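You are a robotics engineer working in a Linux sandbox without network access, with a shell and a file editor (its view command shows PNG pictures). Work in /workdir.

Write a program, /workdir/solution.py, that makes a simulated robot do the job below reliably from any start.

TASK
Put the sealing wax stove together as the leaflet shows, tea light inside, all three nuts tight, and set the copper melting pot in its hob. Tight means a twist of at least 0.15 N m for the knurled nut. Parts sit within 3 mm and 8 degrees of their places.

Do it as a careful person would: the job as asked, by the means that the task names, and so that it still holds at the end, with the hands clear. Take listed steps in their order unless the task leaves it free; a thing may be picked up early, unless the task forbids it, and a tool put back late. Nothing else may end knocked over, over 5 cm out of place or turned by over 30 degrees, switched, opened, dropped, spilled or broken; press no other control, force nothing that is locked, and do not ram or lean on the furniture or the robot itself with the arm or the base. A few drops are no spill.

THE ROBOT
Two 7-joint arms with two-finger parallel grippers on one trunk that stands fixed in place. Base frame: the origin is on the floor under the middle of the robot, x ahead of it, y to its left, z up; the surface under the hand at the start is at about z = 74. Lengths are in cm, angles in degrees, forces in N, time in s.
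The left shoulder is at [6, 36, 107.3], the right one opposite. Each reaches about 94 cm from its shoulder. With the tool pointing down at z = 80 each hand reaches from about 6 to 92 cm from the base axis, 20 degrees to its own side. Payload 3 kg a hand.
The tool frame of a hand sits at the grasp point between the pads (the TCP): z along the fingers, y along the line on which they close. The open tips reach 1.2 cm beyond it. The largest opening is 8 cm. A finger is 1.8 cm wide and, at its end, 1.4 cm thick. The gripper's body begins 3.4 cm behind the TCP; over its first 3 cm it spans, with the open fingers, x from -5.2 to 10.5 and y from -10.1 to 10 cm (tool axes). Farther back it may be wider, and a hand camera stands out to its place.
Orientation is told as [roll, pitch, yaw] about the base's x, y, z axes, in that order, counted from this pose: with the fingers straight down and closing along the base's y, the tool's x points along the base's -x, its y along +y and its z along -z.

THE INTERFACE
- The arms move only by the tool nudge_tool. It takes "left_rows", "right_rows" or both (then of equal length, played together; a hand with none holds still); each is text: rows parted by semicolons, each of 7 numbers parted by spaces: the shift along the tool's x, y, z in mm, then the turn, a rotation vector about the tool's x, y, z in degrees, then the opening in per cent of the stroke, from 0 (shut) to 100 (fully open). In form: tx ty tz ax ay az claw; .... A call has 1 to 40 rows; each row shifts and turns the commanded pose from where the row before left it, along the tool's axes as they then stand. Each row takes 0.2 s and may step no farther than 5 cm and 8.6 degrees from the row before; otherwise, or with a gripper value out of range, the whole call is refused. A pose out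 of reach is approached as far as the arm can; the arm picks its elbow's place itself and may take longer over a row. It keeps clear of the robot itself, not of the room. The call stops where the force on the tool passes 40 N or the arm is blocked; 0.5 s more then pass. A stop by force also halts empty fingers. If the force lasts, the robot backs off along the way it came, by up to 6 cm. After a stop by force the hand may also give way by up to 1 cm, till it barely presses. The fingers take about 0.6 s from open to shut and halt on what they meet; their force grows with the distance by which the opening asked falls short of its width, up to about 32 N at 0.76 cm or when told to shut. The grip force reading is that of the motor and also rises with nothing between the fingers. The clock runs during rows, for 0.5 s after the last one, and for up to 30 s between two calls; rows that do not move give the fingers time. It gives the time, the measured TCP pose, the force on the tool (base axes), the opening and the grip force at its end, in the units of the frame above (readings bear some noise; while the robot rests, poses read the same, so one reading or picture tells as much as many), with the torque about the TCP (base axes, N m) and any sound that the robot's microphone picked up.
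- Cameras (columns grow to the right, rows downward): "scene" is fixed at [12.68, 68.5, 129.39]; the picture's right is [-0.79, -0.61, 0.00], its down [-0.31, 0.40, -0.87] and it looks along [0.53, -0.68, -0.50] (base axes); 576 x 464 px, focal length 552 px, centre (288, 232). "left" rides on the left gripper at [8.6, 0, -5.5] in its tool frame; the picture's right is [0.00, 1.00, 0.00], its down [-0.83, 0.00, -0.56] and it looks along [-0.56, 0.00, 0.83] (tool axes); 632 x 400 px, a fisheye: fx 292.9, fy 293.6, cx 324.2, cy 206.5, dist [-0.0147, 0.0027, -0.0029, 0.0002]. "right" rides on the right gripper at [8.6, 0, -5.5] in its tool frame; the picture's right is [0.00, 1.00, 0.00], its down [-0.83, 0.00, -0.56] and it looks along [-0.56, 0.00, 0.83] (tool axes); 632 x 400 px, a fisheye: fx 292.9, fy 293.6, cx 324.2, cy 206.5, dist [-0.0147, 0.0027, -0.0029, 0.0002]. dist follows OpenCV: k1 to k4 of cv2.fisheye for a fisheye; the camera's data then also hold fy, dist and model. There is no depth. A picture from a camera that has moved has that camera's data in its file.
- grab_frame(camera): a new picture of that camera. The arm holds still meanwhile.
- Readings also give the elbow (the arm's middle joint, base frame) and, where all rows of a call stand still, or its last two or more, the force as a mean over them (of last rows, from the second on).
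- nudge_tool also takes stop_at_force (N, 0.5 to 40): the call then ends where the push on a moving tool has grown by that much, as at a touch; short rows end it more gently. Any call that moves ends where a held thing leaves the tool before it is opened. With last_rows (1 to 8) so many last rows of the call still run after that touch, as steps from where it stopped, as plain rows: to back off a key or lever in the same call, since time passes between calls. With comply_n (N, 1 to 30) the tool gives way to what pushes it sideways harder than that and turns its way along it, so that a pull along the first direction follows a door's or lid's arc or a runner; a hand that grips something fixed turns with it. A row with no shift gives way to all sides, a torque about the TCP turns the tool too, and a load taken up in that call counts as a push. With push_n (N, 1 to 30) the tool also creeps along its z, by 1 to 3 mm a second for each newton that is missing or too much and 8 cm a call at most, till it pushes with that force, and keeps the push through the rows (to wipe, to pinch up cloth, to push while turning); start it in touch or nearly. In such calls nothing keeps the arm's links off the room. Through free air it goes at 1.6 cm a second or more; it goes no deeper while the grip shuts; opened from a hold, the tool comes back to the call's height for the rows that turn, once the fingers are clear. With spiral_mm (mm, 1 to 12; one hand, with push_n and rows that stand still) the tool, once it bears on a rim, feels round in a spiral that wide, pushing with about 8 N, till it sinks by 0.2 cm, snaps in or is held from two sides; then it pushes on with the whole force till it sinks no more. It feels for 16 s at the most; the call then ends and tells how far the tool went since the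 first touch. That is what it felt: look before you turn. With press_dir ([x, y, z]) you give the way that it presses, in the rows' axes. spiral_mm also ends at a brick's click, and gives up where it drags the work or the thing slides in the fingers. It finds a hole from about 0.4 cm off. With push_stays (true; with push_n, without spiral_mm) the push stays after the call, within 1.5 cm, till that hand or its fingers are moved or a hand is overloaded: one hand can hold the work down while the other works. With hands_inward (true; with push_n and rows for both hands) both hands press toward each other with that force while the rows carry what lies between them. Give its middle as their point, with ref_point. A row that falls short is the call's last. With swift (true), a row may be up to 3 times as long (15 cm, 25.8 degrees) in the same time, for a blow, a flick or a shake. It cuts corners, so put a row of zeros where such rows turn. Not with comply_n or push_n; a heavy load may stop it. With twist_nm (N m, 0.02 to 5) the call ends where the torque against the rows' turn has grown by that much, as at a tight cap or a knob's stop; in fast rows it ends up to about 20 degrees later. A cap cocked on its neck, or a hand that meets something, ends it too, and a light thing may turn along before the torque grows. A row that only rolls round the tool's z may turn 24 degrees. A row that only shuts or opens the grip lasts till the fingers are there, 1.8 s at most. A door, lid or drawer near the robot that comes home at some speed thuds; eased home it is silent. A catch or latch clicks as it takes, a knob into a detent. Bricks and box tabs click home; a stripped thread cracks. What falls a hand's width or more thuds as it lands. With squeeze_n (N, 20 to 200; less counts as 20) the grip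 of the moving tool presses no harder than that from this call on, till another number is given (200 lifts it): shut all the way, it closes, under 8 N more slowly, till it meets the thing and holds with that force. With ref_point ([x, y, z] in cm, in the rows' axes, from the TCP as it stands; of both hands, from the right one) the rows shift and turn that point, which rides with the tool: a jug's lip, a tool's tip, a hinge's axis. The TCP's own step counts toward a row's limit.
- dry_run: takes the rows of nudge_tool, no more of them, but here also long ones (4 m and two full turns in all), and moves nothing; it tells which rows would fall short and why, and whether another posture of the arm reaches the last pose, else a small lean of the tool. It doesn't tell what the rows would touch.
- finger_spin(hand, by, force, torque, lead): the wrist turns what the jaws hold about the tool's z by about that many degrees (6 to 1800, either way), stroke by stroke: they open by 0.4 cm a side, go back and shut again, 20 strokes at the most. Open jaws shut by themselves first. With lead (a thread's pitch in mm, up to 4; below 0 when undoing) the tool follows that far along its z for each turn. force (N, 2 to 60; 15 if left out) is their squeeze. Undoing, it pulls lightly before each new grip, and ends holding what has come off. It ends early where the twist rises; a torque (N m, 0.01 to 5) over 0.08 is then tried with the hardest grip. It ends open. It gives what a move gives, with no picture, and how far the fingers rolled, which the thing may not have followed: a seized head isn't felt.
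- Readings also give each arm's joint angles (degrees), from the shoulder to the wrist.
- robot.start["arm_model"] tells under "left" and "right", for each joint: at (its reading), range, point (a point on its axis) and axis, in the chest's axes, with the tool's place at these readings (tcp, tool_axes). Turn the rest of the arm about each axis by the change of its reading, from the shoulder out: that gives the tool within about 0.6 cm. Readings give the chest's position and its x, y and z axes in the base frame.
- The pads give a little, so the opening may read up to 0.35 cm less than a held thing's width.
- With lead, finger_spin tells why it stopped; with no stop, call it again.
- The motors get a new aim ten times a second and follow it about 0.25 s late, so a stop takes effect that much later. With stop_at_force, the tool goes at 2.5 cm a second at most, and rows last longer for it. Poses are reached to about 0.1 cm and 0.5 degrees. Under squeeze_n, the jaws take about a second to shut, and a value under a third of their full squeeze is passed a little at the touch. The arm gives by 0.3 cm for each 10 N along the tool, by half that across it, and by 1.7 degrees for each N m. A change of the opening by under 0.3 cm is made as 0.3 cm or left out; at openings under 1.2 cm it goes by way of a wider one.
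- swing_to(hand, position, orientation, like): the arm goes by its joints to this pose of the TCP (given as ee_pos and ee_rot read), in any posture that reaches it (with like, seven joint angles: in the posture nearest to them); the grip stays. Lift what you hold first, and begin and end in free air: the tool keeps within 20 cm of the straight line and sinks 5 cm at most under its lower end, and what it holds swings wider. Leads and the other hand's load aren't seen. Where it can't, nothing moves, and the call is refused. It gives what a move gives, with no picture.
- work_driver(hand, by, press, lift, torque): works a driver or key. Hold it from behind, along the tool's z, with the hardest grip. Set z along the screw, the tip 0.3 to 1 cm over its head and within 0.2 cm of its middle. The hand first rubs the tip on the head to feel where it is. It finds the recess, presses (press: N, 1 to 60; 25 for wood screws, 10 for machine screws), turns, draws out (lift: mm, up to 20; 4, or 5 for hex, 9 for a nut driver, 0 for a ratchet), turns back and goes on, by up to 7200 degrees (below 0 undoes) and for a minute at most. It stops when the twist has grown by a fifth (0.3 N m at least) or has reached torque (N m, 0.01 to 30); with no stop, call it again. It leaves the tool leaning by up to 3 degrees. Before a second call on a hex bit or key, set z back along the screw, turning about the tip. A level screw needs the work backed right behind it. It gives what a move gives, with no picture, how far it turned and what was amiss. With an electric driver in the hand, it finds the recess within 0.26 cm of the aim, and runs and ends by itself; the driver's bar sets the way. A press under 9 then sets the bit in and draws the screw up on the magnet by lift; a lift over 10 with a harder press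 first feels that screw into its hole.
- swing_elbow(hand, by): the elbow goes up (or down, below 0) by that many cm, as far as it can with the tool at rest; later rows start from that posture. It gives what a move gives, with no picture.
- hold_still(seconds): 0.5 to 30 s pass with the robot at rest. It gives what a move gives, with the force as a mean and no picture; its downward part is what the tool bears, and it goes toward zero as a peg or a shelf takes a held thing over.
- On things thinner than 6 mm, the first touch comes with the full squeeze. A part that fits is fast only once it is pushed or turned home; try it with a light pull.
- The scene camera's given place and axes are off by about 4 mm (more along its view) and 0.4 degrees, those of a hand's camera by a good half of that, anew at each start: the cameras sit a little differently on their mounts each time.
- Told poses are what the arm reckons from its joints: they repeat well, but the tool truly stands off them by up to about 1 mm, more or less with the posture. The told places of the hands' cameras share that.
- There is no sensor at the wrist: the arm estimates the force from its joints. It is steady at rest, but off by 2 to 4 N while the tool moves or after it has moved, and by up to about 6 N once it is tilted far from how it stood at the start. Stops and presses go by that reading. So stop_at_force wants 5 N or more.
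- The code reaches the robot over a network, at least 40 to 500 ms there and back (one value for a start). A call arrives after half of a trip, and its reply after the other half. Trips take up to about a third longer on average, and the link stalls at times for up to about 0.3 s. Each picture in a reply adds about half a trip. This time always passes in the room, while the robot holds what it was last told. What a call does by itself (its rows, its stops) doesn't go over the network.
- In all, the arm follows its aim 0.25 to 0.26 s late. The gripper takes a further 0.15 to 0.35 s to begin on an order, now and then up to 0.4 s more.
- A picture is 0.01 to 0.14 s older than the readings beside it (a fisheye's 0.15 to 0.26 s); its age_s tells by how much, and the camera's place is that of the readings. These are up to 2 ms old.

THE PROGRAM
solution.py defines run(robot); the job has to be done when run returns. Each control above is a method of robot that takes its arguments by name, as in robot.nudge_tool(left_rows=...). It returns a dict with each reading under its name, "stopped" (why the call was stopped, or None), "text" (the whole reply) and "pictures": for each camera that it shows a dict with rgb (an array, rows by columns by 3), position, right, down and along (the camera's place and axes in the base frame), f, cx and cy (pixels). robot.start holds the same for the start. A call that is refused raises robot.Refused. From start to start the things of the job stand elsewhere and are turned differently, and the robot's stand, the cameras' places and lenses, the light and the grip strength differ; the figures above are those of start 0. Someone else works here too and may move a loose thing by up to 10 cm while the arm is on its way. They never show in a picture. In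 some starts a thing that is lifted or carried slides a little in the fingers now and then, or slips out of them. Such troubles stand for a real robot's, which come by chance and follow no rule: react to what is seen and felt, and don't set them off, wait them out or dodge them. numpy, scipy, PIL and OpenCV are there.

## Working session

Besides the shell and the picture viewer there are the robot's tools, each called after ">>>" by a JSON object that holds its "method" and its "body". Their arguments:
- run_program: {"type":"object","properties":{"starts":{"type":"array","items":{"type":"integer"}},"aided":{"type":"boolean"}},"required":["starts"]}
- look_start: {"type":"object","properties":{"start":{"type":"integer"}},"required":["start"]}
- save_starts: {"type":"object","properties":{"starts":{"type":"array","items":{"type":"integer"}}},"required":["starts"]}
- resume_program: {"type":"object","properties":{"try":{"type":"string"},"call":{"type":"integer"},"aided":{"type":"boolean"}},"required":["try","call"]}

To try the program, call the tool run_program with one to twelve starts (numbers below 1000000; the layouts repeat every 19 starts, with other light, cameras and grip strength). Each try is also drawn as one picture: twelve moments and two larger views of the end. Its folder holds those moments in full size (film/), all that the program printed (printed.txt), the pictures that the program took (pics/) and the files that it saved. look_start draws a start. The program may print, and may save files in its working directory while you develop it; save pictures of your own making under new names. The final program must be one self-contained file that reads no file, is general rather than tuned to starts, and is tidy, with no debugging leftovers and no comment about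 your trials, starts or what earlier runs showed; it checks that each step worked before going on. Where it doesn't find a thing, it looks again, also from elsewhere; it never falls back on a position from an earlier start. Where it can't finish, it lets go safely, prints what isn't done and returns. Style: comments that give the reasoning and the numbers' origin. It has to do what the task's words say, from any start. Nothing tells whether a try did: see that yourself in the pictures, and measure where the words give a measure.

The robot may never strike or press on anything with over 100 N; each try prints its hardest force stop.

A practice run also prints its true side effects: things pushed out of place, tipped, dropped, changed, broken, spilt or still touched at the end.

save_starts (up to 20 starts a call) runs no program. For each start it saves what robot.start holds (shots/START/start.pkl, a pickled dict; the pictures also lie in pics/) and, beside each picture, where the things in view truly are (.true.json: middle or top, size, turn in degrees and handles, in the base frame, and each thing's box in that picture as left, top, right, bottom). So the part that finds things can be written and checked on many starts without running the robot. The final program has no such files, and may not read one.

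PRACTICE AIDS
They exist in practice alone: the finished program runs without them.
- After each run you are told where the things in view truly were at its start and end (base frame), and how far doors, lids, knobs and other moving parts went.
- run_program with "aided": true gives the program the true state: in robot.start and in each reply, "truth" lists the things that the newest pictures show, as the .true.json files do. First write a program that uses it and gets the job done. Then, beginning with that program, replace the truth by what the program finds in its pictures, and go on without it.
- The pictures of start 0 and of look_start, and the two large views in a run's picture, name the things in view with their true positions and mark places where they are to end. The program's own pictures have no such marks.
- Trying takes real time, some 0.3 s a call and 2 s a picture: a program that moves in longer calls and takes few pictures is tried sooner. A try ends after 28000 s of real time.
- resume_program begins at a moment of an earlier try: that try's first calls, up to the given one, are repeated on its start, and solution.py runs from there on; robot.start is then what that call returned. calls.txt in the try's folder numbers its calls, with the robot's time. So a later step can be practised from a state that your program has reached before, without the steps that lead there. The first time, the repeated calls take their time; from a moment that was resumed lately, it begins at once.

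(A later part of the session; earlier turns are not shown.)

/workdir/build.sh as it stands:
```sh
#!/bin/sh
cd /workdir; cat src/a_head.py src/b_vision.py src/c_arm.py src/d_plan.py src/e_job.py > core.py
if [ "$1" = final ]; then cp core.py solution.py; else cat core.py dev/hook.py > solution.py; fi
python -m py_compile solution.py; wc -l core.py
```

```bash
cd /workdir && sed -n '331,$p' src/e_job.py; cat dev/hook.py; cat layouts.txt
```

```text
        self.site = self.choose_site()
        for part in [p for p in self.loose if span(p.middle, self.site) - p.radius < 8.5 - 1.5 * (p.kind == "plate")]:
            arm = self.best_arm(part.middle)
            self.examine(arm, part)
            self.shift(arm, part)
        if span(self.site, self.base.pos) > 0.5:
            arm = self.best_arm(self.base.pos)
            self.examine(arm, self.base)
            grasp = self.choose_grasp(arm, self.base, (0, -8, -16, -24))
            if grasp is None:
                raise Mishap("the base cannot be gripped where it stands")
            self.pick(arm, self.base, grasp)
            self.stand(arm, [self.site])
            self.calibrate()

    def placing_yaw(self, arm, kind, seat):
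        """The tool's yaw for seating the held part."""
        if kind == "plate":             # its holes over the studs
            yaws = seat.yaw - self.held.carried(LEVEL, righted(self.held)).yaw + np.arange(0, 360, 120)
        elif kind == "tea light":       # the camera's stalk over one stud, the body between the others
            yaws = seat.yaw + np.arange(60, 360, 120)
        elif kind == "pot":             # each finger 30 degrees from the nearest nut
            yaws = seat.yaw + np.arange(0, 360, 60)
        else:
            yaws = np.arange(0, 360, 15)
        obstacles = self.obstacles()
        if kind == "plate":
            obstacles = [c for c in obstacles if span(np.array(c), seat.pos) > 5]
        elif COUNT[kind] == 3:
            obstacles = [c for c in obstacles if span(np.array(c), seat.pos) > 0.5]

        def cost(yaw):
            room = self.room(arm, *tool_for(self.held, seat.pos, yaw), arm.opening + 0.6, obstacles)
            return abs(nearest(yaw - bearing(seat.pos - arm.shoulder), 0)) / 180 - 4 * min(room, 0.4)
        return min(yaws, key=cost)

    def lower_onto(self, arm, kind, stud):
        """Brings the held part over its place and lowers it by feel; tells whether it went home."""
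        self.inspect(arm)
        seat = self.seat(kind, stud)
        over = at_height(seat.pos, BOARD + STUD_TIP + 1.0)
        yaw = self.placing_yaw(arm, kind, seat)
        arm.travel(*tool_for(self.held, over, yaw))
        if self.follow_slide(arm) or kind == "plate":
            yaw = self.placing_yaw(arm, kind, seat)
        start = at_height(seat.pos, max(BOARD + ENTRY[kind] + 0.5, over[2] * (kind == "tea light")))
        # The holes have 0.8 mm of play and the studs a point, so steps of 1.5 mm leave no gap.
        for hop in [LEVEL, *(0.15 * heading(yaw + np.array([0, 180, 90, 270])))]:
            arm.move(*tool_for(self.held, start + hop, yaw), step=1.0, exact=True)
            goal = tool_for(self.held, seat.pos + hop - 0.25 * UP, yaw)
            for force in (6, 9):
                arm.feel(*goal, step=0.3, force=force)
                high = self.held.carried(arm.pos, arm.axes).pos[2] - seat.pos[2]
                if high < 0.25:
                    return True
                if abs(high + seat.pos[2] - BOARD - ENTRY[kind]) < 0.4:
                    break               # it bears on the rim or the stud's tip
        arm.move(arm.pos + 2 * UP, step=1.0)
        return False

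    def is_seated(self, arm, kind, stud):
        views = self.inspect(arm)
        seat = self.seat(kind, stud)
        part = self.measure(views, seat)
        if part.support < 0.5 or span(part.pos, seat.pos) > 0.25 or abs(part.pos[2] - seat.pos[2]) > 0.3:
            return False
        self.mounted[kind, stud] = self.base.local(seat.pos)
        return True

    def mount(self, kind, stud):
        arm = self.take(kind)
        if not any(self.lower_onto(arm, kind, stud) for _ in range(3)):
            raise Mishap(f"the {kind} would not go into its place")
        self.release(arm, 0.25 if kind == "pot" else 0.55)
        if not self.is_seated(arm, kind, stud):
            raise Mishap(f"the {kind} does not sit in its place")
        if kind == "nut":
            self.run_down(arm, stud)

    # ------------------------------------------------------------ the nuts

    def around_nut(self, arm, stud, yaw):
        """Brings the open fingers down round a nut, their tips 0.5 over the plate."""
        tcp = self.base.point(STUDS[stud] + UP * (HOB + 1.7))
        rpy = np.array([0.0, 0.0, yaw])
        arm.claw = 100 * 3.8 / STROKE
        arm.travel(tcp + 2.5 * UP, rpy, height=88.0, exact=True)
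        if arm.feel(tcp, rpy, force=7) and arm.pos[2] > tcp[2] + 0.3:
            raise Mishap("the fingers met something on their way down to the nut")
        return tcp

    def grip_nut(self, arm):
        arm.shut(26)
        if abs(arm.opening - GRIPS["nut"].width) > 0.3:
            raise Mishap("the fingers did not close on the nut")

    def run_down(self, arm, stud):
        """Turns a nut five of its six turns. Once it bit, it would spin the loose stove along."""
        strokes, sweep = 7, 5 * 360 / 7
        start = arm.mid_yaw(self.base.point(STUDS[stud])) + sweep / 2
        tcp = self.around_nut(arm, stud, start)
        for stroke in range(strokes):
            if stroke:
                arm.roll(-sweep)
                arm.move(tcp, (0, 0, start), exact=True) if np.linalg.norm(arm.pos - tcp) > 0.12 else None
            self.grip_nut(arm)
            arm.roll(sweep)
            arm.open(3.8)
        arm.move(arm.pos + 2.5 * UP, step=0.8)
        self.mounted["nut", stud] = STUDS[stud] + UP * (HOB + 0.1)

    def plan_hold(self, stud):
        """Which hand turns the nut and through which yaws, and how the other holds the plate down.

        The holding hand leans away from the turning one, camera outward, and presses with the
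        edge of its shut fingertips, far from the nut so as to have a long lever.
        """
        tcp = self.base.point(STUDS[stud] + UP * (HOB + 1.7))
        obstacles = [c for c in self.obstacles() if span(np.array(c), self.base.pos) > 0.5]
        plans = []
        for worker, helper in (self.arms, self.arms[::-1]):
            yaws = worker.mid_yaw(tcp) + np.arange(-130, 131, 10)
            for around in bearing(tcp - self.base.pos) + np.arange(160, 201, 10):
                spot = self.base.pos + 5.0 * heading(around) + UP * HOB
                for outward in helper.sign * np.arange(35, 156, 15):
                    if abs(nearest(outward - around, 0)) > 65:
                        continue
                    rpy = np.array([0.0, -42.0, outward + 180])
                    press = spot - tool_axes(rpy) @ (0.9, 0, 1.2)
                    if self.room(helper, press, rpy, 0.0, obstacles) < 0.4:
                        continue
                    free = hand_gaps(hand_points(press, rpy, 0.0), tcp, yaws) > 1.5
                    runs = np.split(np.arange(len(yaws)), np.flatnonzero(np.diff(free)) + 1)
                    for run in (r for r in runs if free[r[0]] and len(r) > 4):
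                        low, high = yaws[run[0]], yaws[run[-1]]
                        merit = min(high - low, 150) + min(worker.slack(tcp, LEVEL), 4) * 5
                        merit -= abs(nearest(outward - around, 0)) / 3 + abs(abs(outward) - 90) / 3
                        plans.append((merit, worker, helper, press, rpy, low, high))
        if not plans:
            raise Mishap("the stove cannot be held where it stands")
        return max(plans, key=lambda plan: plan[0])[1:]

    def tighten(self, stud):
        worker, helper, press, rpy, low, high = self.plan_hold(stud)
        self.inspect(self.use(worker))
        again = self.plan_hold(stud)
        if again[0] is worker:
            _, _, press, rpy, low, high = again
        sweep = min(high - low, 150)
        start = (low + high + sweep) / 2
        tcp = self.around_nut(worker, stud, start - sweep / 2)
        outside = press - 12 * heading(rpy[2]) + 6 * UP
        helper.claw = 0.0
        helper.move(helper.home, rpy)
        helper.move(press + 1.5 * UP, rpy, via=[(outside, rpy)], exact=True)
        helper.feel(press - 0.6 * UP, rpy, step=0.2)
        if abs(helper.pos[2] - press[2]) > 0.7:
            raise Mishap("the holding hand did not come to rest on the plate")
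        helper.send(helper.rest(3), push_n=12, push_stays=True, press_dir=(helper.axes.T @ -UP).round(3).tolist())
        turned, firm = 0.0, 0
        while firm < 2 and turned < 4 * 360:
            worker.roll(worker.rpy[2] - start)
            self.grip_nut(worker)
            worker.roll(sweep, row=8.0, twist_nm=0.25)
            turned += max(start - worker.rpy[2], 30)
            # The arm's torque reading drifts as it moves, but not as the fingers open: the step
            # in it is the twist that the nut withstood.
            twist = worker.torque()
            worker.open(3.8)
            twist -= worker.torque()
            firm = firm + 1 if twist > TIGHT else 0
        helper.move(helper.pos + 1.5 * UP, step=0.5)
        helper.move(helper.home, rpy, via=[(outside, rpy)])
        worker.move(worker.pos + 2.5 * UP, step=0.8)
        if firm < 2:
            raise Mishap("the nut does not come tight")
        self.mounted["nut", stud] = STUDS[stud] + UP * HOB

    # ------------------------------------------------------------ the whole

    def free_hands(self):
        """Puts down what is still held and draws both hands up."""
        arm = self.holder
        if arm and abs(arm.opening - GRIPS[self.held.kind].width) < 0.3:
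            spots = [self.site] if self.held.kind == "base" else self.free_spots(arm, self.held.carried(arm.pos, arm.axes))
            self.stand(arm, spots)
        self.held = self.holder = None
        for arm in self.arms:
            if arm.pos[2] < 87:
                if arm.claw == 0 and arm.opening > 0.3:
                    arm.open(arm.opening + 1.0)
                arm.move(at_height(arm.pos, 88.0), step=1.5)

    def attempt(self, name, step, *details, tries=5):
        """Does a step; after a mishap it frees the hands, looks at everything anew and tries again."""
        for count in range(tries):
            try:
                if count:
                    self.free_hands()
                if count or not self.loose and not self.mounted:
                    self.survey()
                if count and step == self.mount and self.is_seated(self.best_arm(self.base.pos), *details):
                    return
                return step(*details)
            except Mishap as mishap:
                print(f"{name}: {mishap}")
        raise GiveUp(name)

    def steps(self):
        """The leaflet's order."""
        steps = [("base", self.set_base), ("tea light", self.mount, "tea light", 0)]
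        steps += [(f"pillar {k + 1}", self.mount, "pillar", k) for k in range(3)]
        steps += [("hob plate", self.mount, "plate", 0)]
        steps += [(f"nut {k + 1}", self.mount, "nut", k) for k in range(3)]
        steps += [(f"tightening nut {k + 1}", self.tighten, k) for k in range(3)]
        return steps + [("melting pot", self.mount, "pot", 0)]


def run(robot):
    job = Job(robot)
    steps = job.steps()
    try:
        while steps:
            job.attempt(*steps[0])
            steps.pop(0)
    except GiveUp:
        pass
    try:
        job.free_hands()
        job.use(None)
    except Mishap as mishap:
        print(f"taking the hands away: {mishap}")
    print("Not done: " + ", ".join(step[0] for step in steps) if steps else "The stove is built.")

# ======== development hooks
import pickle,traceback
_LOG=[];_T=[None];_TAG=[''];_J=[None];_F=open('trace.txt','w')
_K={'base':'stove base','tea light':'tea light','pillar':'brass pillar','plate':'hob plate','nut':'knurled nut','pot':'copper melting pot'}
np.set_printoptions(precision=2,suppress=True,linewidth=200)
def _p(*a): print('%6.1f'%_J[0].readings['time'],*a,file=_F,flush=True)
def _tr(part):
    T=[t for t in _T[0] or [] if t['name']==_K[part.kind]]
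    if not T: return 'no truth'
    m=part.point(UP*{'base':4.15,'tea light':.8}.get(part.kind,part.height/2)); t=min(T,key=lambda t:np.linalg.norm(t['centre']-m))
    return 'err %s tilt %.0f/%d'%(m-t['centre'],part.tilt,t['tilt'])+(' dyaw %.1f'%((part.yaw-t['yaw']-90+60)%120-60) if part.kind in('base','plate') else '')
class _Spy:
    def __init__(s,r): s.r=r; s.start=r.start; s.n=0
    def __getattr__(s,n):
        f=getattr(s.r,n)
        def g(**k):
            r=f(**k); s.n+=1
            if n=='grab_frame': _T[0]=r.get('truth')
            else:
                x=[l for l in r['text'].split('\n') if not l.startswith(('time','left_','right_','chest')) and 'joints allow' not in l and l.strip()]
                if r['stopped'] or r.get('sound'): _p('  #%d'%s.n,'STOP' if r['stopped'] else '',(r['stopped'] or '')[:70],r.get('sound',''))
                elif x and any('short' in l or 'sound' in l or 'hear' in l for l in x): _p('  #%d'%s.n,str(x)[:200])
            return r
        return g
_vi=View.__init__
def _vinit(s,pic,cam,tcp,axes,op):
    _vi(s,pic,cam,tcp,axes,op); J=_J[0]
    p=dict(pic); p['rgb']=cv2.imencode('.png',pic['rgb'])[1].tobytes()
    _LOG.append(dict(tag=_TAG[0],pic=p,side='left' if cam is J.arms[0].camera else 'right',pos=tcp,axes=axes,op=op,truth=_T[0],err=cam.error.copy(),pine=cam.pine,t=J.readings['time'],call=J.robot.n,
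      held=J.held and (J.held.kind,J.held.pos.copy(),J.held.axes.copy()),base=J.base and (J.base.pos,J.base.axes),mounted=dict(J.mounted)))
View.__init__=_vinit
def _wrap(name,after=None,before=None,cls=None):
    cls=cls or Job; f=getattr(cls,name)
    def g(s,*a,**k):
        old=_TAG[0]
        if name in('overview','calibrate','examine','inspect','watch'): _TAG[0]=name
        if before: before(s,*a,**k)
        try: r=f(s,*a,**k)
        except Mishap as e:
            if not getattr(e,'seen',0): e.seen=1; _p('!! MISHAP in',name,e,'pic',len(_LOG)-1,'call',_J[0].robot.n,[(x.pos,x.rpy,x.opening) for x in _J[0].arms])
            raise
        finally: _TAG[0]=old
        if after: after(s,r,*a,**k)
        return r
    setattr(cls,name,g)
_wrap('overview')
_wrap('attempt',before=lambda s,n,*a,**k:_p('==',n,'call',s.robot.n))
_wrap('survey',lambda s,r:_p('survey',' '.join('%s(%.0f,%.0f|%.2f%s)'%(p.kind[:3],*p.pos[:2],p.support,' t%d'%p.tilt if p.tilt>5 else '') for p in s.loose)))
_wrap('calibrate',lambda s,r:_p('calib',[np.r_[a.camera.error[:3],np.degrees(a.camera.error[3:])] for a in s.arms],_tr(s.base)))
_wrap('examine',lambda s,r,a,p:_p(' examine',a.side,p.kind,p.pos,_tr(p)))
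_wrap('inspect',lambda s,r,a:_p(' inspect',s.base.pos[:2],'%.0f'%s.base.yaw,_tr(s.base)))
_wrap('measure',lambda s,r,v,p:_p(' measure',p.kind,'%.2f'%r.support,r.pos-p.pos,_tr(r)))
_wrap('watch',lambda s,r,a:_p(' watch pic',len(_LOG)-1,'%.2f'%r.support,'op %.2f'%a.opening,'seen',_tr(r.carried(a.pos,a.axes)),'| model',_tr(s.held.carried(a.pos,a.axes))))
_wrap('follow_slide',lambda s,r,a:r and _p(' SLIDE',_tr(s.held.carried(a.pos,a.axes))))
_wrap('pick',before=lambda s,a,p,g:_p(' pick',p.kind,g.tcp,g.rpy))
_wrap('choose_site',lambda s,r:_p(' site',r,'base',s.base.pos))
< truncated lines 291-340 >
...90.0 0 [76.3, 76.7]
    knurled nut [67.4, -17.3, 75.6] [2.5, 2.5, 1.4] -147.0 0 [74.9, 76.3]
    knurled nut [81.0, -22.7, 75.6] [2.5, 2.5, 1.4] -136.0 0 [74.9, 76.3]
    knurled nut [82.6, -10.3, 75.6] [2.5, 2.5, 1.4] -81.0 0 [74.9, 76.3]
    stove base [65.5, 5.6, 79.0] [13.1, 13.1, 8.3] 50.0 0 [74.9, 83.2]
    tea light [71.7, -30.3, 75.7] [3.8, 3.8, 1.6] 9.0 0 [74.9, 76.5]
3 [40.54, 6.48, 107.93] [61.37, -33.16, 108.46] [ 24.39  57.45 125.37] [-0.01, -0.0, 107.31]
    brass pillar [53.6, 13.1, 76.3] [1.4, 1.4, 4.6] 172.0 0 [74.0, 78.6]
    brass pillar [59.3, 15.2, 77.2] [1.4, 1.4, 4.6] -16.0 0 [74.9, 79.5]
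    brass pillar [72.1, 11.3, 77.2] [1.4, 1.4, 4.6] -115.0 0 [74.9, 79.5]
    copper melting pot [73.2, -47.0, 76.2] [4.2, 4.2, 2.6] 96.0 0 [74.9, 77.5]
    hob plate [63.3, 5.4, 76.5] [11.7, 11.7, 0.4] -90.0 0 [76.3, 76.7]
    knurled nut [63.5, -30.8, 75.6] [2.5, 2.5, 1.4] 17.0 0 [74.9, 76.3]
    knurled nut [64.9, -24.4, 75.6] [2.5, 2.5, 1.4] -136.0 0 [74.9, 76.3]
    knurled nut [76.8, -29.6, 75.6] [2.5, 2.5, 1.4] -164.0 0 [74.9, 76.3]
    stove base [64.9, -9.7, 79.0] [13.1, 13.1, 8.3] 78.0 0 [74.9, 83.2]
    stove work board [69.4, -12.6, 75.1] [74.0, 29.0, 2.3] -90.0 0 [74.0, 76.3]
    tea light [63.2, -44.0, 75.7] [3.8, 3.8, 1.6] -90.0 0 [74.9, 76.5]
4 [56.16, 22.06, 107.69] [47.76, -27.75, 104.85] [ 21.66  75.3  111.31] [0.0, -0.02, 107.29]
    brass pillar [60.4, 26.5, 77.2] [1.4, 1.4, 4.6] 101.0 0 [74.9, 79.5]
    brass pillar [66.4, 28.7, 77.2] [1.4, 1.4, 4.6] -155.0 0 [74.9, 79.5]
    brass pillar [78.8, 11.0, 77.2] [1.4, 1.4, 4.6] -93.0 0 [74.9, 79.5]
    copper melting pot [62.6, -41.0, 76.2] [4.2, 4.2, 2.6] -63.0 0 [74.9, 77.5]
    hob plate [63.0, 12.0, 76.5] [11.7, 11.7, 0.4] -90.0 0 [76.3, 76.7]
    knurled nut [53.8, -36.3, 75.1] [2.5, 2.5, 1.4] 14.0 49 [73.6, 76.7]
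    knurled nut [62.1, -26.7, 75.6] [2.5, 2.5, 1.4] -3.0 0 [74.9, 76.3]
    knurled nut [79.5, -19.4, 75.6] [2.5, 2.5, 1.4] -92.0 0 [74.9, 76.3]
    stove base [67.8, -5.6, 79.0] [13.1, 13.1, 8.3] 38.0 0 [74.9, 83.2]
    stove work board [69.0, -6.0, 75.1] [74.0, 29.0, 2.3] -90.0 0 [74.0, 76.3]
    tea light [75.2, -37.5, 75.7] [3.8, 3.8, 1.6] -121.0 0 [74.9, 76.5]
5 [48.85, 22.68, 106.65] [51.65, -26.25, 109.59] [  3.08  99.59 119.6 ] [-0.01, -0.02, 107.3]
    brass pillar [51.6, 32.7, 76.3] [1.4, 1.4, 4.6] 39.0 0 [74.0, 78.6]
    brass pillar [61.5, -1.8, 77.2] [1.4, 1.4, 4.6] 103.0 0 [74.9, 79.5]
    brass pillar [75.4, 30.4, 77.2] [1.4, 1.4, 4.6] 98.0 0 [74.9, 79.5]
    copper melting pot [72.9, -32.2, 76.2] [4.2, 4.2, 2.6] -71.0 0 [74.9, 77.5]
    hob plate [63.0, 17.0, 76.5] [11.7, 11.7, 0.4] -90.0 0 [76.3, 76.7]
    knurled nut [60.7, -19.9, 75.6] [2.5, 2.5, 1.4] 152.0 0 [74.9, 76.3]
    knurled nut [64.3, -11.3, 75.6] [2.5, 2.5, 1.4] 110.0 0 [74.9, 76.3]
    knurled nut [72.8, -26.3, 75.6] [2.5, 2.5, 1.4] 177.0 0 [74.9, 76.3]
    stove base [78.1, 0.6, 79.0] [13.1, 13.1, 8.3] -109.0 0 [74.9, 83.2]
    stove work board [69.0, -1.0, 75.1] [74.0, 29.0, 2.3] -90.0 0 [74.0, 76.3]
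    tea light [70.5, -20.9, 75.7] [3.8, 3.8, 1.6] 127.0 0 [74.9, 76.5]
6 [58.6, 22.03, 100.84] [50.22, -14.08, 103.06] [ 48.88  81.63 116.58] [-0.01, -0.01, 107.3]
    brass pillar [51.6, 5.4, 76.3] [1.4, 1.4, 4.6] -150.0 0 [74.0, 78.6]
    brass pillar [75.2, 5.0, 77.2] [1.4, 1.4, 4.6] -119.0 0 [74.9, 79.5]
    brass pillar [79.8, 24.1, 77.2] [1.4, 1.4, 4.6] -164.0 0 [74.9, 79.5]
    copper melting pot [75.2, -16.5, 76.2] [4.2, 4.2, 2.6] -13.0 0 [74.9, 77.5]
    hob plate [65.0, 26.3, 76.5] [11.7, 11.7, 0.4] -92.0 0 [76.3, 76.7]
    knurled nut [55.3, -17.5, 75.6] [2.5, 2.5, 1.4] 52.0 0 [74.9, 76.3]
    knurled nut [58.2, -27.3, 75.6] [2.5, 2.5, 1.4] 62.0 0 [74.9, 76.3]
    knurled nut [67.2, -6.5, 75.6] [2.5, 2.5, 1.4] 39.0 0 [74.9, 76.3]
    stove base [63.5, 8.4, 79.0] [13.1, 13.1, 8.3] -92.0 0 [74.9, 83.2]
    stove work board [70.3, 8.1, 75.1] [74.0, 29.0, 2.3] -92.0 0 [74.0, 76.3]
    tea light [68.0, -23.9, 75.7] [3.8, 3.8, 1.6] -24.0 0 [74.9, 76.5]
7 [51.78, 27.18, 101.1] [56.51, -23.79, 99.27] [ 60.76  85.17 107.72] [0.0, 0.01, 107.3]
    brass pillar [58.6, 29.4, 76.3] [1.4, 1.4, 4.6] 156.0 0 [74.0, 78.6]
    brass pillar [78.5, 32.5, 77.2] [1.4, 1.4, 4.6] -105.0 0 [74.9, 79.5]
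    brass pillar [84.1, 11.9, 77.2] [1.4, 1.4, 4.6] 110.0 0 [74.9, 79.5]
    copper melting pot [80.3, -25.2, 76.2] [4.2, 4.2, 2.6] 61.0 0 [74.9, 77.5]
    hob plate [68.0, 22.0, 76.5] [11.7, 11.7, 0.4] -90.0 0 [76.3, 76.7]
    knurled nut [70.9, -27.9, 75.6] [2.5, 2.5, 1.4] -168.0 0 [74.9, 76.3]
    knurled nut [71.0, -5.8, 75.6] [2.5, 2.5, 1.4] 65.0 0 [74.9, 76.3]
    knurled nut [82.5, -18.9, 75.6] [2.5, 2.5, 1.4] 117.0 0 [74.9, 76.3]
    stove base [67.2, 4.0, 79.0] [13.1, 13.1, 8.3] -90.0 0 [74.9, 83.2]
    stove work board [74.0, 4.0, 75.1] [74.0, 29.0, 2.3] -90.0 0 [74.0, 76.3]
    tea light [59.8, -12.7, 75.7] [3.8, 3.8, 1.6] 153.0 0 [74.9, 76.5]
8 [49.82, 22.0, 106.29] [61.55, -26.92, 105.89] [ 11.88 107.97 121.88] [0.01, -0.02, 107.31]
    brass pillar [53.1, 16.8, 76.3] [1.4, 1.4, 4.6] -115.0 0 [74.0, 78.6]
    brass pillar [58.8, 28.5, 77.2] [1.4, 1.4, 4.6] 73.0 0 [74.9, 79.5]
    brass pillar [60.3, 32.8, 77.2] [1.4, 1.4, 4.6] 0.0 0 [74.9, 79.5]
    copper melting pot [56.0, -24.1, 76.2] [4.2, 4.2, 2.6] 83.0 0 [74.9, 77.5]
    hob plate [63.0, 17.0, 76.5] [11.7, 11.7, 0.4] -90.0 0 [76.3, 76.7]
    knurled nut [62.2, -17.6, 75.6] [2.5, 2.5, 1.4] 143.0 0 [74.9, 76.3]
    knurled nut [74.5, 4.7, 75.6] [2.5, 2.5, 1.4] 111.0 0 [74.9, 76.3]
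    knurled nut [75.3, -23.1, 75.6] [2.5, 2.5, 1.4] 12.0 0 [74.9, 76.3]
    stove base [76.2, -6.7, 79.0] [13.1, 13.1, 8.3] 19.0 0 [74.9, 83.2]
    stove work board [69.0, -1.0, 75.1] [74.0, 29.0, 2.3] -90.0 0 [74.0, 76.3]
    tea light [75.7, -30.8, 75.7] [3.8, 3.8, 1.6] -28.0 0 [74.9, 76.5]
9 [58.34, 26.69, 110.04] [60.19, -35.27, 105.05] [ 52.5   86.06 117.12] [-0.0, -0.01, 107.31]
    brass pillar [56.3, 15.4, 76.3] [1.4, 1.4, 4.6] 22.0 0 [74.0, 78.6]
    brass pillar [64.5, 7.9, 77.2] [1.4, 1.4, 4.6] -157.0 0 [74.9, 79.5]
    brass pillar [83.5, 18.0, 77.2] [1.4, 1.4, 4.6] 92.0 0 [74.9, 79.5]
    copper melting pot [73.1, -28.7, 76.2] [4.2, 4.2, 2.6] -121.0 0 [74.9, 77.5]
    hob plate [69.6, 25.4, 76.5] [11.7, 11.7, 0.4] -92.0 0 [76.3, 76.7]
    knurled nut [64.3, -25.1, 75.6] [2.5, 2.5, 1.4] 108.0 0 [74.9, 76.3]
    knurled nut [67.3, -14.1, 75.6] [2.5, 2.5, 1.4] -126.0 0 [74.9, 76.3]
    knurled nut [76.9, 15.3, 75.6] [2.5, 2.5, 1.4] 26.0 0 [74.9, 76.3]
    stove base [79.3, 2.7, 79.0] [13.1, 13.1, 8.3] 99.0 0 [74.9, 83.2]
    stove work board [75.0, 7.2, 75.1] [74.0, 29.0, 2.3] -92.0 0 [74.0, 76.3]
    tea light [60.2, -19.5, 75.7] [3.8, 3.8, 1.6] 159.0 0 [74.9, 76.5]
10 [50.47, 11.48, 103.32] [40.44, -34.08, 101.86] [ 14.06  58.57 118.06] [0.0, -0.01, 107.29]
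    brass pillar [56.5, 20.8, 77.2] [1.4, 1.4, 4.6] 70.0 0 [74.9, 79.5]
    brass pillar [62.9, 20.1, 77.2] [1.4, 1.4, 4.6] 63.0 0 [74.9, 79.5]
    brass pillar [71.2, 17.0, 77.2] [1.4, 1.4, 4.6] -76.0 0 [74.9, 79.5]
    copper melting pot [59.1, -47.9, 76.2] [4.2, 4.2, 2.6] 169.0 0 [74.9, 77.5]
    hob plate [61.6, 3.7, 76.5] [11.7, 11.7, 0.4] -88.0 0 [76.3, 76.7]
    knurled nut [56.8, -39.0, 75.6] [2.5, 2.5, 1.4] -49.0 0 [74.9, 76.3]
    knurled nut [68.7, -49.4, 75.6] [2.5, 2.5, 1.4] 25.0 0 [74.9, 76.3]
    knurled nut [72.2, -5.4, 75.6] [2.5, 2.5, 1.4] -138.0 0 [74.9, 76.3]
    stove base [56.4, -13.2, 79.0] [13.1, 13.1, 8.3] -120.0 2 [74.6, 83.4]
    stove work board [68.3, -14.0, 75.1] [74.0, 29.0, 2.3] -88.0 0 [74.0, 76.3]
    tea light [65.4, -42.0, 75.7] [3.8, 3.8, 1.6] 45.0 0 [74.9, 76.5]
11 [56.02, 18.18, 102.27] [51.86, -37.7, 104.36] [  7.37  66.36 109.02] [0.0, 0.0, 107.31]
    brass pillar [52.6, 24.1, 76.3] [1.4, 1.4, 4.6] -29.0 0 [74.0, 78.6]
    brass pillar [63.2, -7.9, 77.2] [1.4, 1.4, 4.6] 25.0 0 [74.9, 79.5]
    brass pillar [72.8, 6.9, 77.2] [1.4, 1.4, 4.6] 10.0 0 [74.9, 79.5]
    copper melting pot [62.0, -28.6, 76.2] [4.2, 4.2, 2.6] 103.0 0 [74.9, 77.5]
    folding board [75.0, 5.0, 67.8] [50.0, 42.0, 0.9] -90.0 0 [67.4, 68.3]
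    hob plate [63.7, 12.5, 76.5] [11.7, 11.7, 0.4] -90.0 0 [76.3, 76.7]
    knurled nut [69.4, -40.6, 75.6] [2.5, 2.5, 1.4] 18.0 0 [74.9, 76.3]
    knurled nut [71.4, -17.1, 75.6] [2.5, 2.5, 1.4] -81.0 0 [74.9, 76.3]
    knurled nut [75.9, -33.4, 75.6] [2.5, 2.5, 1.4] 51.0 0 [74.9, 76.3]
    stove base [73.4, -3.3, 79.0] [13.1, 13.1, 8.3] -85.0 0 [74.9, 83.2]
    stove work board [69.6, -5.5, 75.1] [74.0, 29.0, 2.3] -90.0 0 [74.0, 76.3]
    tea light [76.6, -22.3, 75.7] [3.8, 3.8, 1.6] -101.0 0 [74.9, 76.5]
12 [62.31, 28.41, 106.6] [63.83, -25.13, 105.57] [ -9.15  80.93 124.49] [0.0, -0.0, 107.28]
    brass pillar [69.1, -1.6, 77.2] [1.4, 1.4, 4.6] -94.0 0 [74.9, 79.5]
    brass pillar [73.0, 33.4, 77.2] [1.4, 1.4, 4.6] -171.0 0 [74.9, 79.5]
    brass pillar [78.0, 20.0, 77.2] [1.4, 1.4, 4.6] 119.0 0 [74.9, 79.5]
    copper melting pot [77.9, -32.3, 76.2] [4.2, 4.2, 2.6] -2.0 0 [74.9, 77.5]
    folding board [80.0, 15.0, 67.8] [50.0, 42.0, 0.9] -90.0 0 [67.4, 68.3]
    hob plate [68.8, 20.5, 76.5] [11.7, 11.7, 0.4] -90.0 0 [76.3, 76.7]
    knurled nut [59.5, -24.3, 75.1] [2.5, 2.5, 1.4] -106.0 49 [73.5, 76.8]
    knurled nut [59.5, -16.1, 75.1] [2.5, 2.5, 1.4] 52.0 49 [73.3, 76.9]
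    knurled nut [81.3, 12.2, 75.6] [2.5, 2.5, 1.4] -90.0 0 [74.9, 76.3]
    stove base [78.4, -0.4, 79.0] [13.1, 13.1, 8.3] 5.0 0 [74.9, 83.2]
    stove work board [74.8, 2.5, 75.1] [74.0, 29.0, 2.3] -90.0 0 [74.0, 76.3]
    tea light [67.5, -30.0, 75.7] [3.8, 3.8, 1.6] 149.0 0 [74.9, 76.5]
13 [56.33, 26.98, 104.72] [58.8, -22.06, 107.15] [ 38.04  81.79 123.66] [-0.01, 0.0, 107.32]
    brass pillar [58.4, 33.4, 77.2] [1.4, 1.4, 4.6] 4.0 0 [74.9, 79.5]
    brass pillar [71.8, 26.8, 77.2] [1.4, 1.4, 4.6] 29.0 0 [74.9, 79.5]
    brass pillar [76.9, 18.4, 77.2] [1.4, 1.4, 4.6] -31.0 0 [74.9, 79.5]
    copper melting pot [74.6, -30.1, 76.2] [4.2, 4.2, 2.6] -49.0 0 [74.9, 77.5]
    hob plate [62.8, 20.0, 76.5] [11.7, 11.7, 0.4] -89.0 0 [76.3, 76.7]
    knurled nut [67.5, -29.9, 75.6] [2.5, 2.5, 1.4] -99.0 0 [74.9, 76.3]
    knurled nut [72.7, -9.0, 75.6] [2.5, 2.5, 1.4] 53.0 0 [74.9, 76.3]
    knurled nut [73.1, -17.1, 75.6] [2.5, 2.5, 1.4] 12.0 0 [74.9, 76.3]
    stove base [60.1, -0.8, 79.0] [13.1, 13.1, 8.3] -30.0 0 [74.9, 83.2]
    stove work board [69.1, 2.1, 75.1] [74.0, 29.0, 2.3] -89.0 0 [74.0, 76.3]
    tea light [59.0, -29.5, 75.7] [3.8, 3.8, 1.6] -137.0 0 [74.9, 76.5]
14 [60.79, 17.55, 103.3] [49.23, -35.4, 108.3] [ 24.84  67.93 106.61] [0.0, -0.0, 107.31]
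    brass pillar [63.1, 0.2, 77.2] [1.4, 1.4, 4.6] 112.0 0 [74.9, 79.5]
    brass pillar [65.9, 23.7, 77.2] [1.4, 1.4, 4.6] -120.0 0 [74.9, 79.5]
    brass pillar [74.5, 25.9, 77.2] [1.4, 1.4, 4.6] 105.0 0 [74.9, 79.5]
    copper melting pot [72.2, -38.7, 76.2] [4.2, 4.2, 2.6] 160.0 0 [74.9, 77.5]
    hob plate [62.5, 9.3, 76.5] [11.7, 11.7, 0.4] -89.0 0 [76.3, 76.7]
    knurled nut [57.3, -43.5, 75.6] [2.5, 2.5, 1.4] 32.0 0 [74.9, 76.3]
    knurled nut [69.7, -44.0, 75.6] [2.5, 2.5, 1.4] -175.0 0 [74.9, 76.3]
    knurled nut [78.4, 0.2, 75.6] [2.5, 2.5, 1.4] -72.0 0 [74.9, 76.3]
    stove base [71.7, -11.8, 79.0] [13.1, 13.1, 8.3] 84.0 0 [74.9, 83.2]
    stove work board [68.9, -8.6, 75.1] [74.0, 29.0, 2.3] -89.0 0 [74.0, 76.3]
    tea light [55.2, -30.8, 75.7] [3.8, 3.8, 1.6] 90.0 0 [74.9, 76.5]
15 [47.53, 22.87, 105.86] [56.41, -20.32, 108.13] [ -9.56  97.78 133.92] [0.01, -0.01, 107.3]
    brass pillar [54.2, 32.0, 77.2] [1.4, 1.4, 4.6] 90.0 0 [74.9, 79.5]
    brass pillar [57.7, 2.8, 77.2] [1.4, 1.4, 4.6] 126.0 0 [74.9, 79.5]
    brass pillar [71.9, 14.4, 77.2] [1.4, 1.4, 4.6] -143.0 0 [74.9, 79.5]
    copper melting pot [61.4, -25.6, 76.2] [4.2, 4.2, 2.6] -162.0 0 [74.9, 77.5]
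    hob plate [62.5, 18.6, 76.5] [11.7, 11.7, 0.4] -89.0 0 [76.3, 76.7]
    knurled nut [71.7, -9.2, 75.6] [2.5, 2.5, 1.4] 164.0 0 [74.9, 76.3]
    knurled nut [77.5, -26.0, 75.6] [2.5, 2.5, 1.4] -28.0 0 [74.9, 76.3]
    knurled nut [78.5, -16.2, 75.6] [2.5, 2.5, 1.4] -41.0 0 [74.9, 76.3]
    stove base [72.8, 3.9, 79.0] [13.1, 13.1, 8.3] 13.0 0 [74.9, 83.2]
    stove work board [68.9, 0.8, 75.1] [74.0, 29.0, 2.3] -89.0 0 [74.0, 76.3]
    tea light [54.4, -20.1, 75.5] [3.8, 3.8, 1.6] -90.0 28 [73.9, 77.2]
16 [55.19, 15.88, 99.43] [55.93, -33.68, 105.23] [ 27.14 106.05 114.06] [-0.0, 0.01, 107.3]
    brass pillar [51.3, 25.1, 76.3] [1.4, 1.4, 4.6] -132.0 0 [74.0, 78.6]
    brass pillar [75.7, 9.3, 77.2] [1.4, 1.4, 4.6] -153.0 0 [74.9, 79.5]
    brass pillar [79.6, 6.7, 77.2] [1.4, 1.4, 4.6] 139.0 0 [74.9, 79.5]
    copper melting pot [77.7, -26.4, 76.2] [4.2, 4.2, 2.6] 121.0 0 [74.9, 77.5]
    hob plate [63.0, 17.0, 76.5] [11.7, 11.7, 0.4] -90.0 0 [76.3, 76.7]
    knurled nut [65.2, -19.6, 75.6] [2.5, 2.5, 1.4] -74.0 0 [74.9, 76.3]
    knurled nut [70.8, -34.8, 75.6] [2.5, 2.5, 1.4] -41.0 0 [74.9, 76.3]
    knurled nut [75.4, -7.6, 75.6] [2.5, 2.5, 1.4] -18.0 0 [74.9, 76.3]
    stove base [58.3, -0.4, 79.0] [13.1, 13.1, 8.3] -151.0 2 [74.5, 83.4]
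    stove work board [69.0, -1.0, 75.1] [74.0, 29.0, 2.3] -90.0 0 [74.0, 76.3]
    tea light [69.3, -28.5, 75.7] [3.8, 3.8, 1.6] 178.0 0 [74.9, 76.5]
17 [52.46, 29.8, 107.85] [56.03, -28.9, 103.51] [ 12.23  67.89 114.71] [0.01, -0.01, 107.31]
    brass pillar [51.0, 21.8, 76.3] [1.4, 1.4, 4.6] 70.0 0 [74.0, 78.6]
    brass pillar [66.6, -0.2, 77.2] [1.4, 1.4, 4.6] 51.0 0 [74.9, 79.5]
    brass pillar [74.1, 25.8, 77.2] [1.4, 1.4, 4.6] -64.0 0 [74.9, 79.5]
    copper melting pot [74.5, -35.7, 76.2] [4.2, 4.2, 2.6] -78.0 0 [74.9, 77.5]
    hob plate [63.0, 12.0, 76.5] [11.7, 11.7, 0.4] -90.0 0 [76.3, 76.7]
    knurled nut [57.8, -40.3, 75.6] [2.5, 2.5, 1.4] -85.0 0 [74.9, 76.3]
    knurled nut [62.6, -23.9, 75.6] [2.5, 2.5, 1.4] 77.0 0 [74.9, 76.3]
    knurled nut [69.2, -11.1, 75.6] [2.5, 2.5, 1.4] 97.0 0 [74.9, 76.3]
    stove base [79.1, 9.6, 79.0] [13.1, 13.1, 8.3] 176.0 0 [74.9, 83.2]
    stove work board [69.0, -6.0, 75.1] [74.0, 29.0, 2.3] -90.0 0 [74.0, 76.3]
    tea light [57.4, -34.8, 75.7] [3.8, 3.8, 1.6] -136.0 0 [74.9, 76.5]
18 [48.56, 18.45, 102.52] [59.49, -29.88, 103.38] [ 46.22  75.   125.83] [-0.0, -0.01, 107.31]
    brass pillar [51.3, 17.9, 76.3] [1.4, 1.4, 4.6] -53.0 0 [74.0, 78.6]
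    brass pillar [67.3, 26.3, 77.2] [1.4, 1.4, 4.6] 110.0 0 [74.9, 79.5]
    brass pillar [80.1, 6.9, 77.2] [1.4, 1.4, 4.6] 95.0 0 [74.9, 79.5]
    copper melting pot [62.2, -24.4, 76.2] [4.2, 4.2, 2.6] 58.0 0 [74.9, 77.5]
    hob plate [63.1, 10.0, 76.5] [11.7, 11.7, 0.4] -90.0 0 [76.3, 76.7]
    knurled nut [53.5, 3.1, 74.9] [2.5, 2.5, 1.4] 14.0 34 [73.4, 76.4]
    knurled nut [56.2, -34.3, 75.6] [2.5, 2.5, 1.4] -172.0 0 [74.9, 76.3]
    knurled nut [73.7, -28.6, 75.6] [2.5, 2.5, 1.4] -36.0 0 [74.9, 76.3]
    stove base [76.0, -9.6, 79.0] [13.1, 13.1, 8.3] -164.0 0 [74.9, 83.2]
    stove work board [69.2, -8.0, 75.1] [74.0, 29.0, 2.3] -90.0 0 [74.0, 76.3]
    tea light [75.4, -36.0, 75.7] [3.8, 3.8, 1.6] 102.0 0 [74.9, 76.5]
```

```bash
cd /workdir && tail -22 dev/hook.py; cat dev/load.py; cat dev/t6.py
```

```text
_wrap('pick',before=lambda s,a,p,g:_p(' pick',p.kind,g.tcp,g.rpy))
_wrap('choose_site',lambda s,r:_p(' site',r,'base',s.base.pos))
_wrap('stand',lambda s,r,a,sp:_p(' stood at',a.pos))
_wrap('lower_onto',lambda s,r,a,k,st:_p(' lowered',r,a.pos,a.rpy,'high %.2f'%(s.held.carried(a.pos,a.axes).pos[2]-s.seat(k,st).pos[2])))
_wrap('plan_hold',lambda s,r,st:_p(' hold',r[0].side,r[2],r[3],r[4].round(),r[5].round()))
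def _nut(s):
    if not _T[0]: return ''
    J=_J[0]; J.robot.grab_frame(camera=s.side); b=[t for t in _T[0] if t['name']=='stove base']; n=[t for t in _T[0] if t['name']=='knurled nut']
    if not b or not n: return ''
    n=min(n,key=lambda t:np.linalg.norm(t['centre']-s.pos)); return 'nut %s %d rel %d base %s %d'%(n['centre'],n['yaw'],(n['yaw']-b[0]['yaw'])%360,b[0]['centre'][:2],b[0]['yaw'])
_wrap('roll',lambda s,r,an,**k:s.claw==0 and _p('  roll %.0f'%an,r,s.pos,s.rpy,s.reading('force'),_nut(s)),cls=Arm)
_wrap('torque',lambda s,r:_p('  torque',r,s.opening),cls=Arm)
for _n in('move','feel','send'): _wrap(_n,cls=Arm)
for _n in('run_down','tighten','mount','set_base','take','shift','free_hands'): _wrap(_n)
_ji=Job.__init__
def _jinit(s,r): _ji(s,r); _J[0]=s
Job.__init__=_jinit
_run=run
def run(robot):
    try: _run(_Spy(robot))
    except Exception: print(traceback.format_exc()[-700:])
    finally: pickle.dump(_LOG,open('log.pkl','wb'))
import sys,pickle,glob,time,os
sys.path.insert(0,'/workdir/dev')
from mont import mont
exec(open('/workdir/src/a_head.py').read()+open('/workdir/src/b_vision.py').read())
np.set_printoptions(precision=2,suppress=True,linewidth=200)
KIND={'stove base':'base','tea light':'tea light','brass pillar':'pillar','hob plate':'plate','knurled nut':'nut','copper melting pot':'pot'}
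def load(run):
    L=pickle.load(open(f'/workdir/runs/{run}/log.pkl','rb')); C={'left':Camera(),'right':Camera()}
    for e in L:
        if isinstance(e['pic']['rgb'],bytes): e['pic']['rgb']=cv2.imdecode(np.frombuffer(e['pic']['rgb'],np.uint8),1)
        e['v']=View(e['pic'],C[e['side']],e['pos'],e['axes'],e['op'])
    return L,C
def truth(e,kind,near=None):
    T=[t for t in e['truth'] or [] if KIND.get(t['name'])==kind]
    if near is not None: T.sort(key=lambda t:np.linalg.norm(np.array(t['centre'])-near))
    return T
def show(v,parts,size=140,scale=2,at=None):
    im=cv2.resize((255*(v.lens['rgb'][:,:,::-1]/255.)**0.75).astype(np.uint8),None,fx=scale,fy=scale,interpolation=cv2.INTER_CUBIC)
    for p in parts:
        P=p.outline(v.eye)[0]; P=P[v.sees(P)]
        for u in v.project(P): cv2.circle(im,tuple(((u+0.5)*scale*16-8).astype(int).tolist()),12,(0,255,0),-1,cv2.LINE_AA,4)
    if size is None: return im
    c=(v.project(parts[0].middle if at is None else at)*scale).astype(int); s=size*scale//2
    im=np.pad(im,((s,s),(s,s),(0,0))); c=np.clip(c,0,[632*scale,400*scale]); return im[c[1]:c[1]+2*s,c[0]:c[0]+2*s].copy()
def calib(L,C,verbose=False):
    S=[e['v'] for e in L if e['tag']=='survey']
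    b=recognise(S,'base',patches(S,'base',np.array([70,-3.]),24,54)[0]); out=[]
    for s in ('left','right'):
        V=[e['v'] for e in L if e['tag']=='calib' and e['side']==s]
        q=fit(b.placed(at_height(b.pos,BOARD),about_z(b.yaw)),V,np.array([2,2,1e-3,.03,.03,.3]),(10,8,6,4,3,2,2,2),calibrate=True); out.append(q)
        T=truth(L[0],'base')[0]
        if verbose: print('  ',s,len(V),'sup %.2f'%q.support,q.pos-T['centre']+[0,0,4.1],'tilt %.1f dyaw %.1f'%(q.tilt,(q.yaw-T['yaw']-90+60)%120-60),C[s].error[:3],np.degrees(C[s].error[3:]))
    return S,out
exec(open('dev/load.py').read()); exec(open('core.py').read())
import json
class Fake:
    def __init__(s,n): s.start=pickle.load(open(f'shots/{n}/start.pkl','rb'))
for n in range(19):
    T=json.load(open(f'shots/{n}/pics/000_scene.true.json')); T=T if isinstance(T,list) else T['things']
    J=Job(Fake(n)); bd=[t for t in T if 'work board' in t['name']]; pl=[t for t in T if 'hob' in t['name']][0]
    J.board=Board.__new__(Board); J.board.axes=about_z(pl['yaw']+90); J.board.centre=at_height(pl['centre']-J.board.axes@[-6,18,0],0)
    for t in T:
        k=KIND.get(t['name'])
        if k=='base': J.base=Part(k,at_height(t['centre'],BOARD),rotation([0,np.radians(t['tilt']),0])@about_z(t['yaw']+90))
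        elif k: J.loose.append(lying(k,np.array(t['centre']),t['tilt'],180)); J.loose[-1].axes=J.loose[-1].axes@(about_z(t['yaw']+90) if k=='plate' else np.eye(3))
    t0=time.time(); J.site=J.choose_site(); o=[]
    best=lambda p:min(J.arms,key=lambda a:span(p,a.shoulder))
    for p in [p for p in J.loose if span(p.middle,J.site)-p.radius<8.5-1.5*(p.kind=='plate')]:
        g=J.choose_grasp(best(p.pos),p,ANY_PITCH); sp=J.free_spots(best(p.pos),p); o.append('clear %s %s'%(p.kind,g and g.rpy[1:].round())); p.pos=sp[0]; p.axes=np.eye(3)
    if span(J.site,J.base.pos)>.5:
        g=J.choose_grasp(best(J.base.pos),J.base,(0,-8,-16,-24)); o.append('BASE %s'%(g and g.rpy[1:].round())); J.base=Part('base',J.site,J.base.axes)
    for k in COUNT:
        for st,p in enumerate(sorted([p for p in J.loose if p.kind==k],key=lambda p:span(p.pos,J.base.pos))):
            g=J.choose_grasp(best(p.pos),p,GRIPS[k].pitches) if p.tilt<8 else None
            if g is None: g=J.choose_grasp(best(p.pos),p,ANY_PITCH); o.append('shift %s t%d %s %d'%(k,p.tilt,g and g.rpy[1:].round(),len(J.free_spots(best(p.pos),p))))
            elif g.rpy[1] and k!='tea light': o.append('%s p%d'%(k,g.rpy[1]))
            J.loose.remove(p); J.mounted[k,st]=J.base.local(J.seat(k,st).pos)
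        if k=='nut':
            for st in range(3):
                J.mounted['nut',st]=STUDS[st]+UP*HOB
            for st in range(3):
                try: h=J.plan_hold(st); o.append('%s%d'%(h[0].side[0],h[5]-h[4]))
                except Mishap: o.append('NOHOLD')
    print(n,J.site[:2],' | '.join(o),'%.0fs'%(time.time()-t0))
```

```bash
cd /workdir && ./build.sh
```

```text
1301 core.py
```

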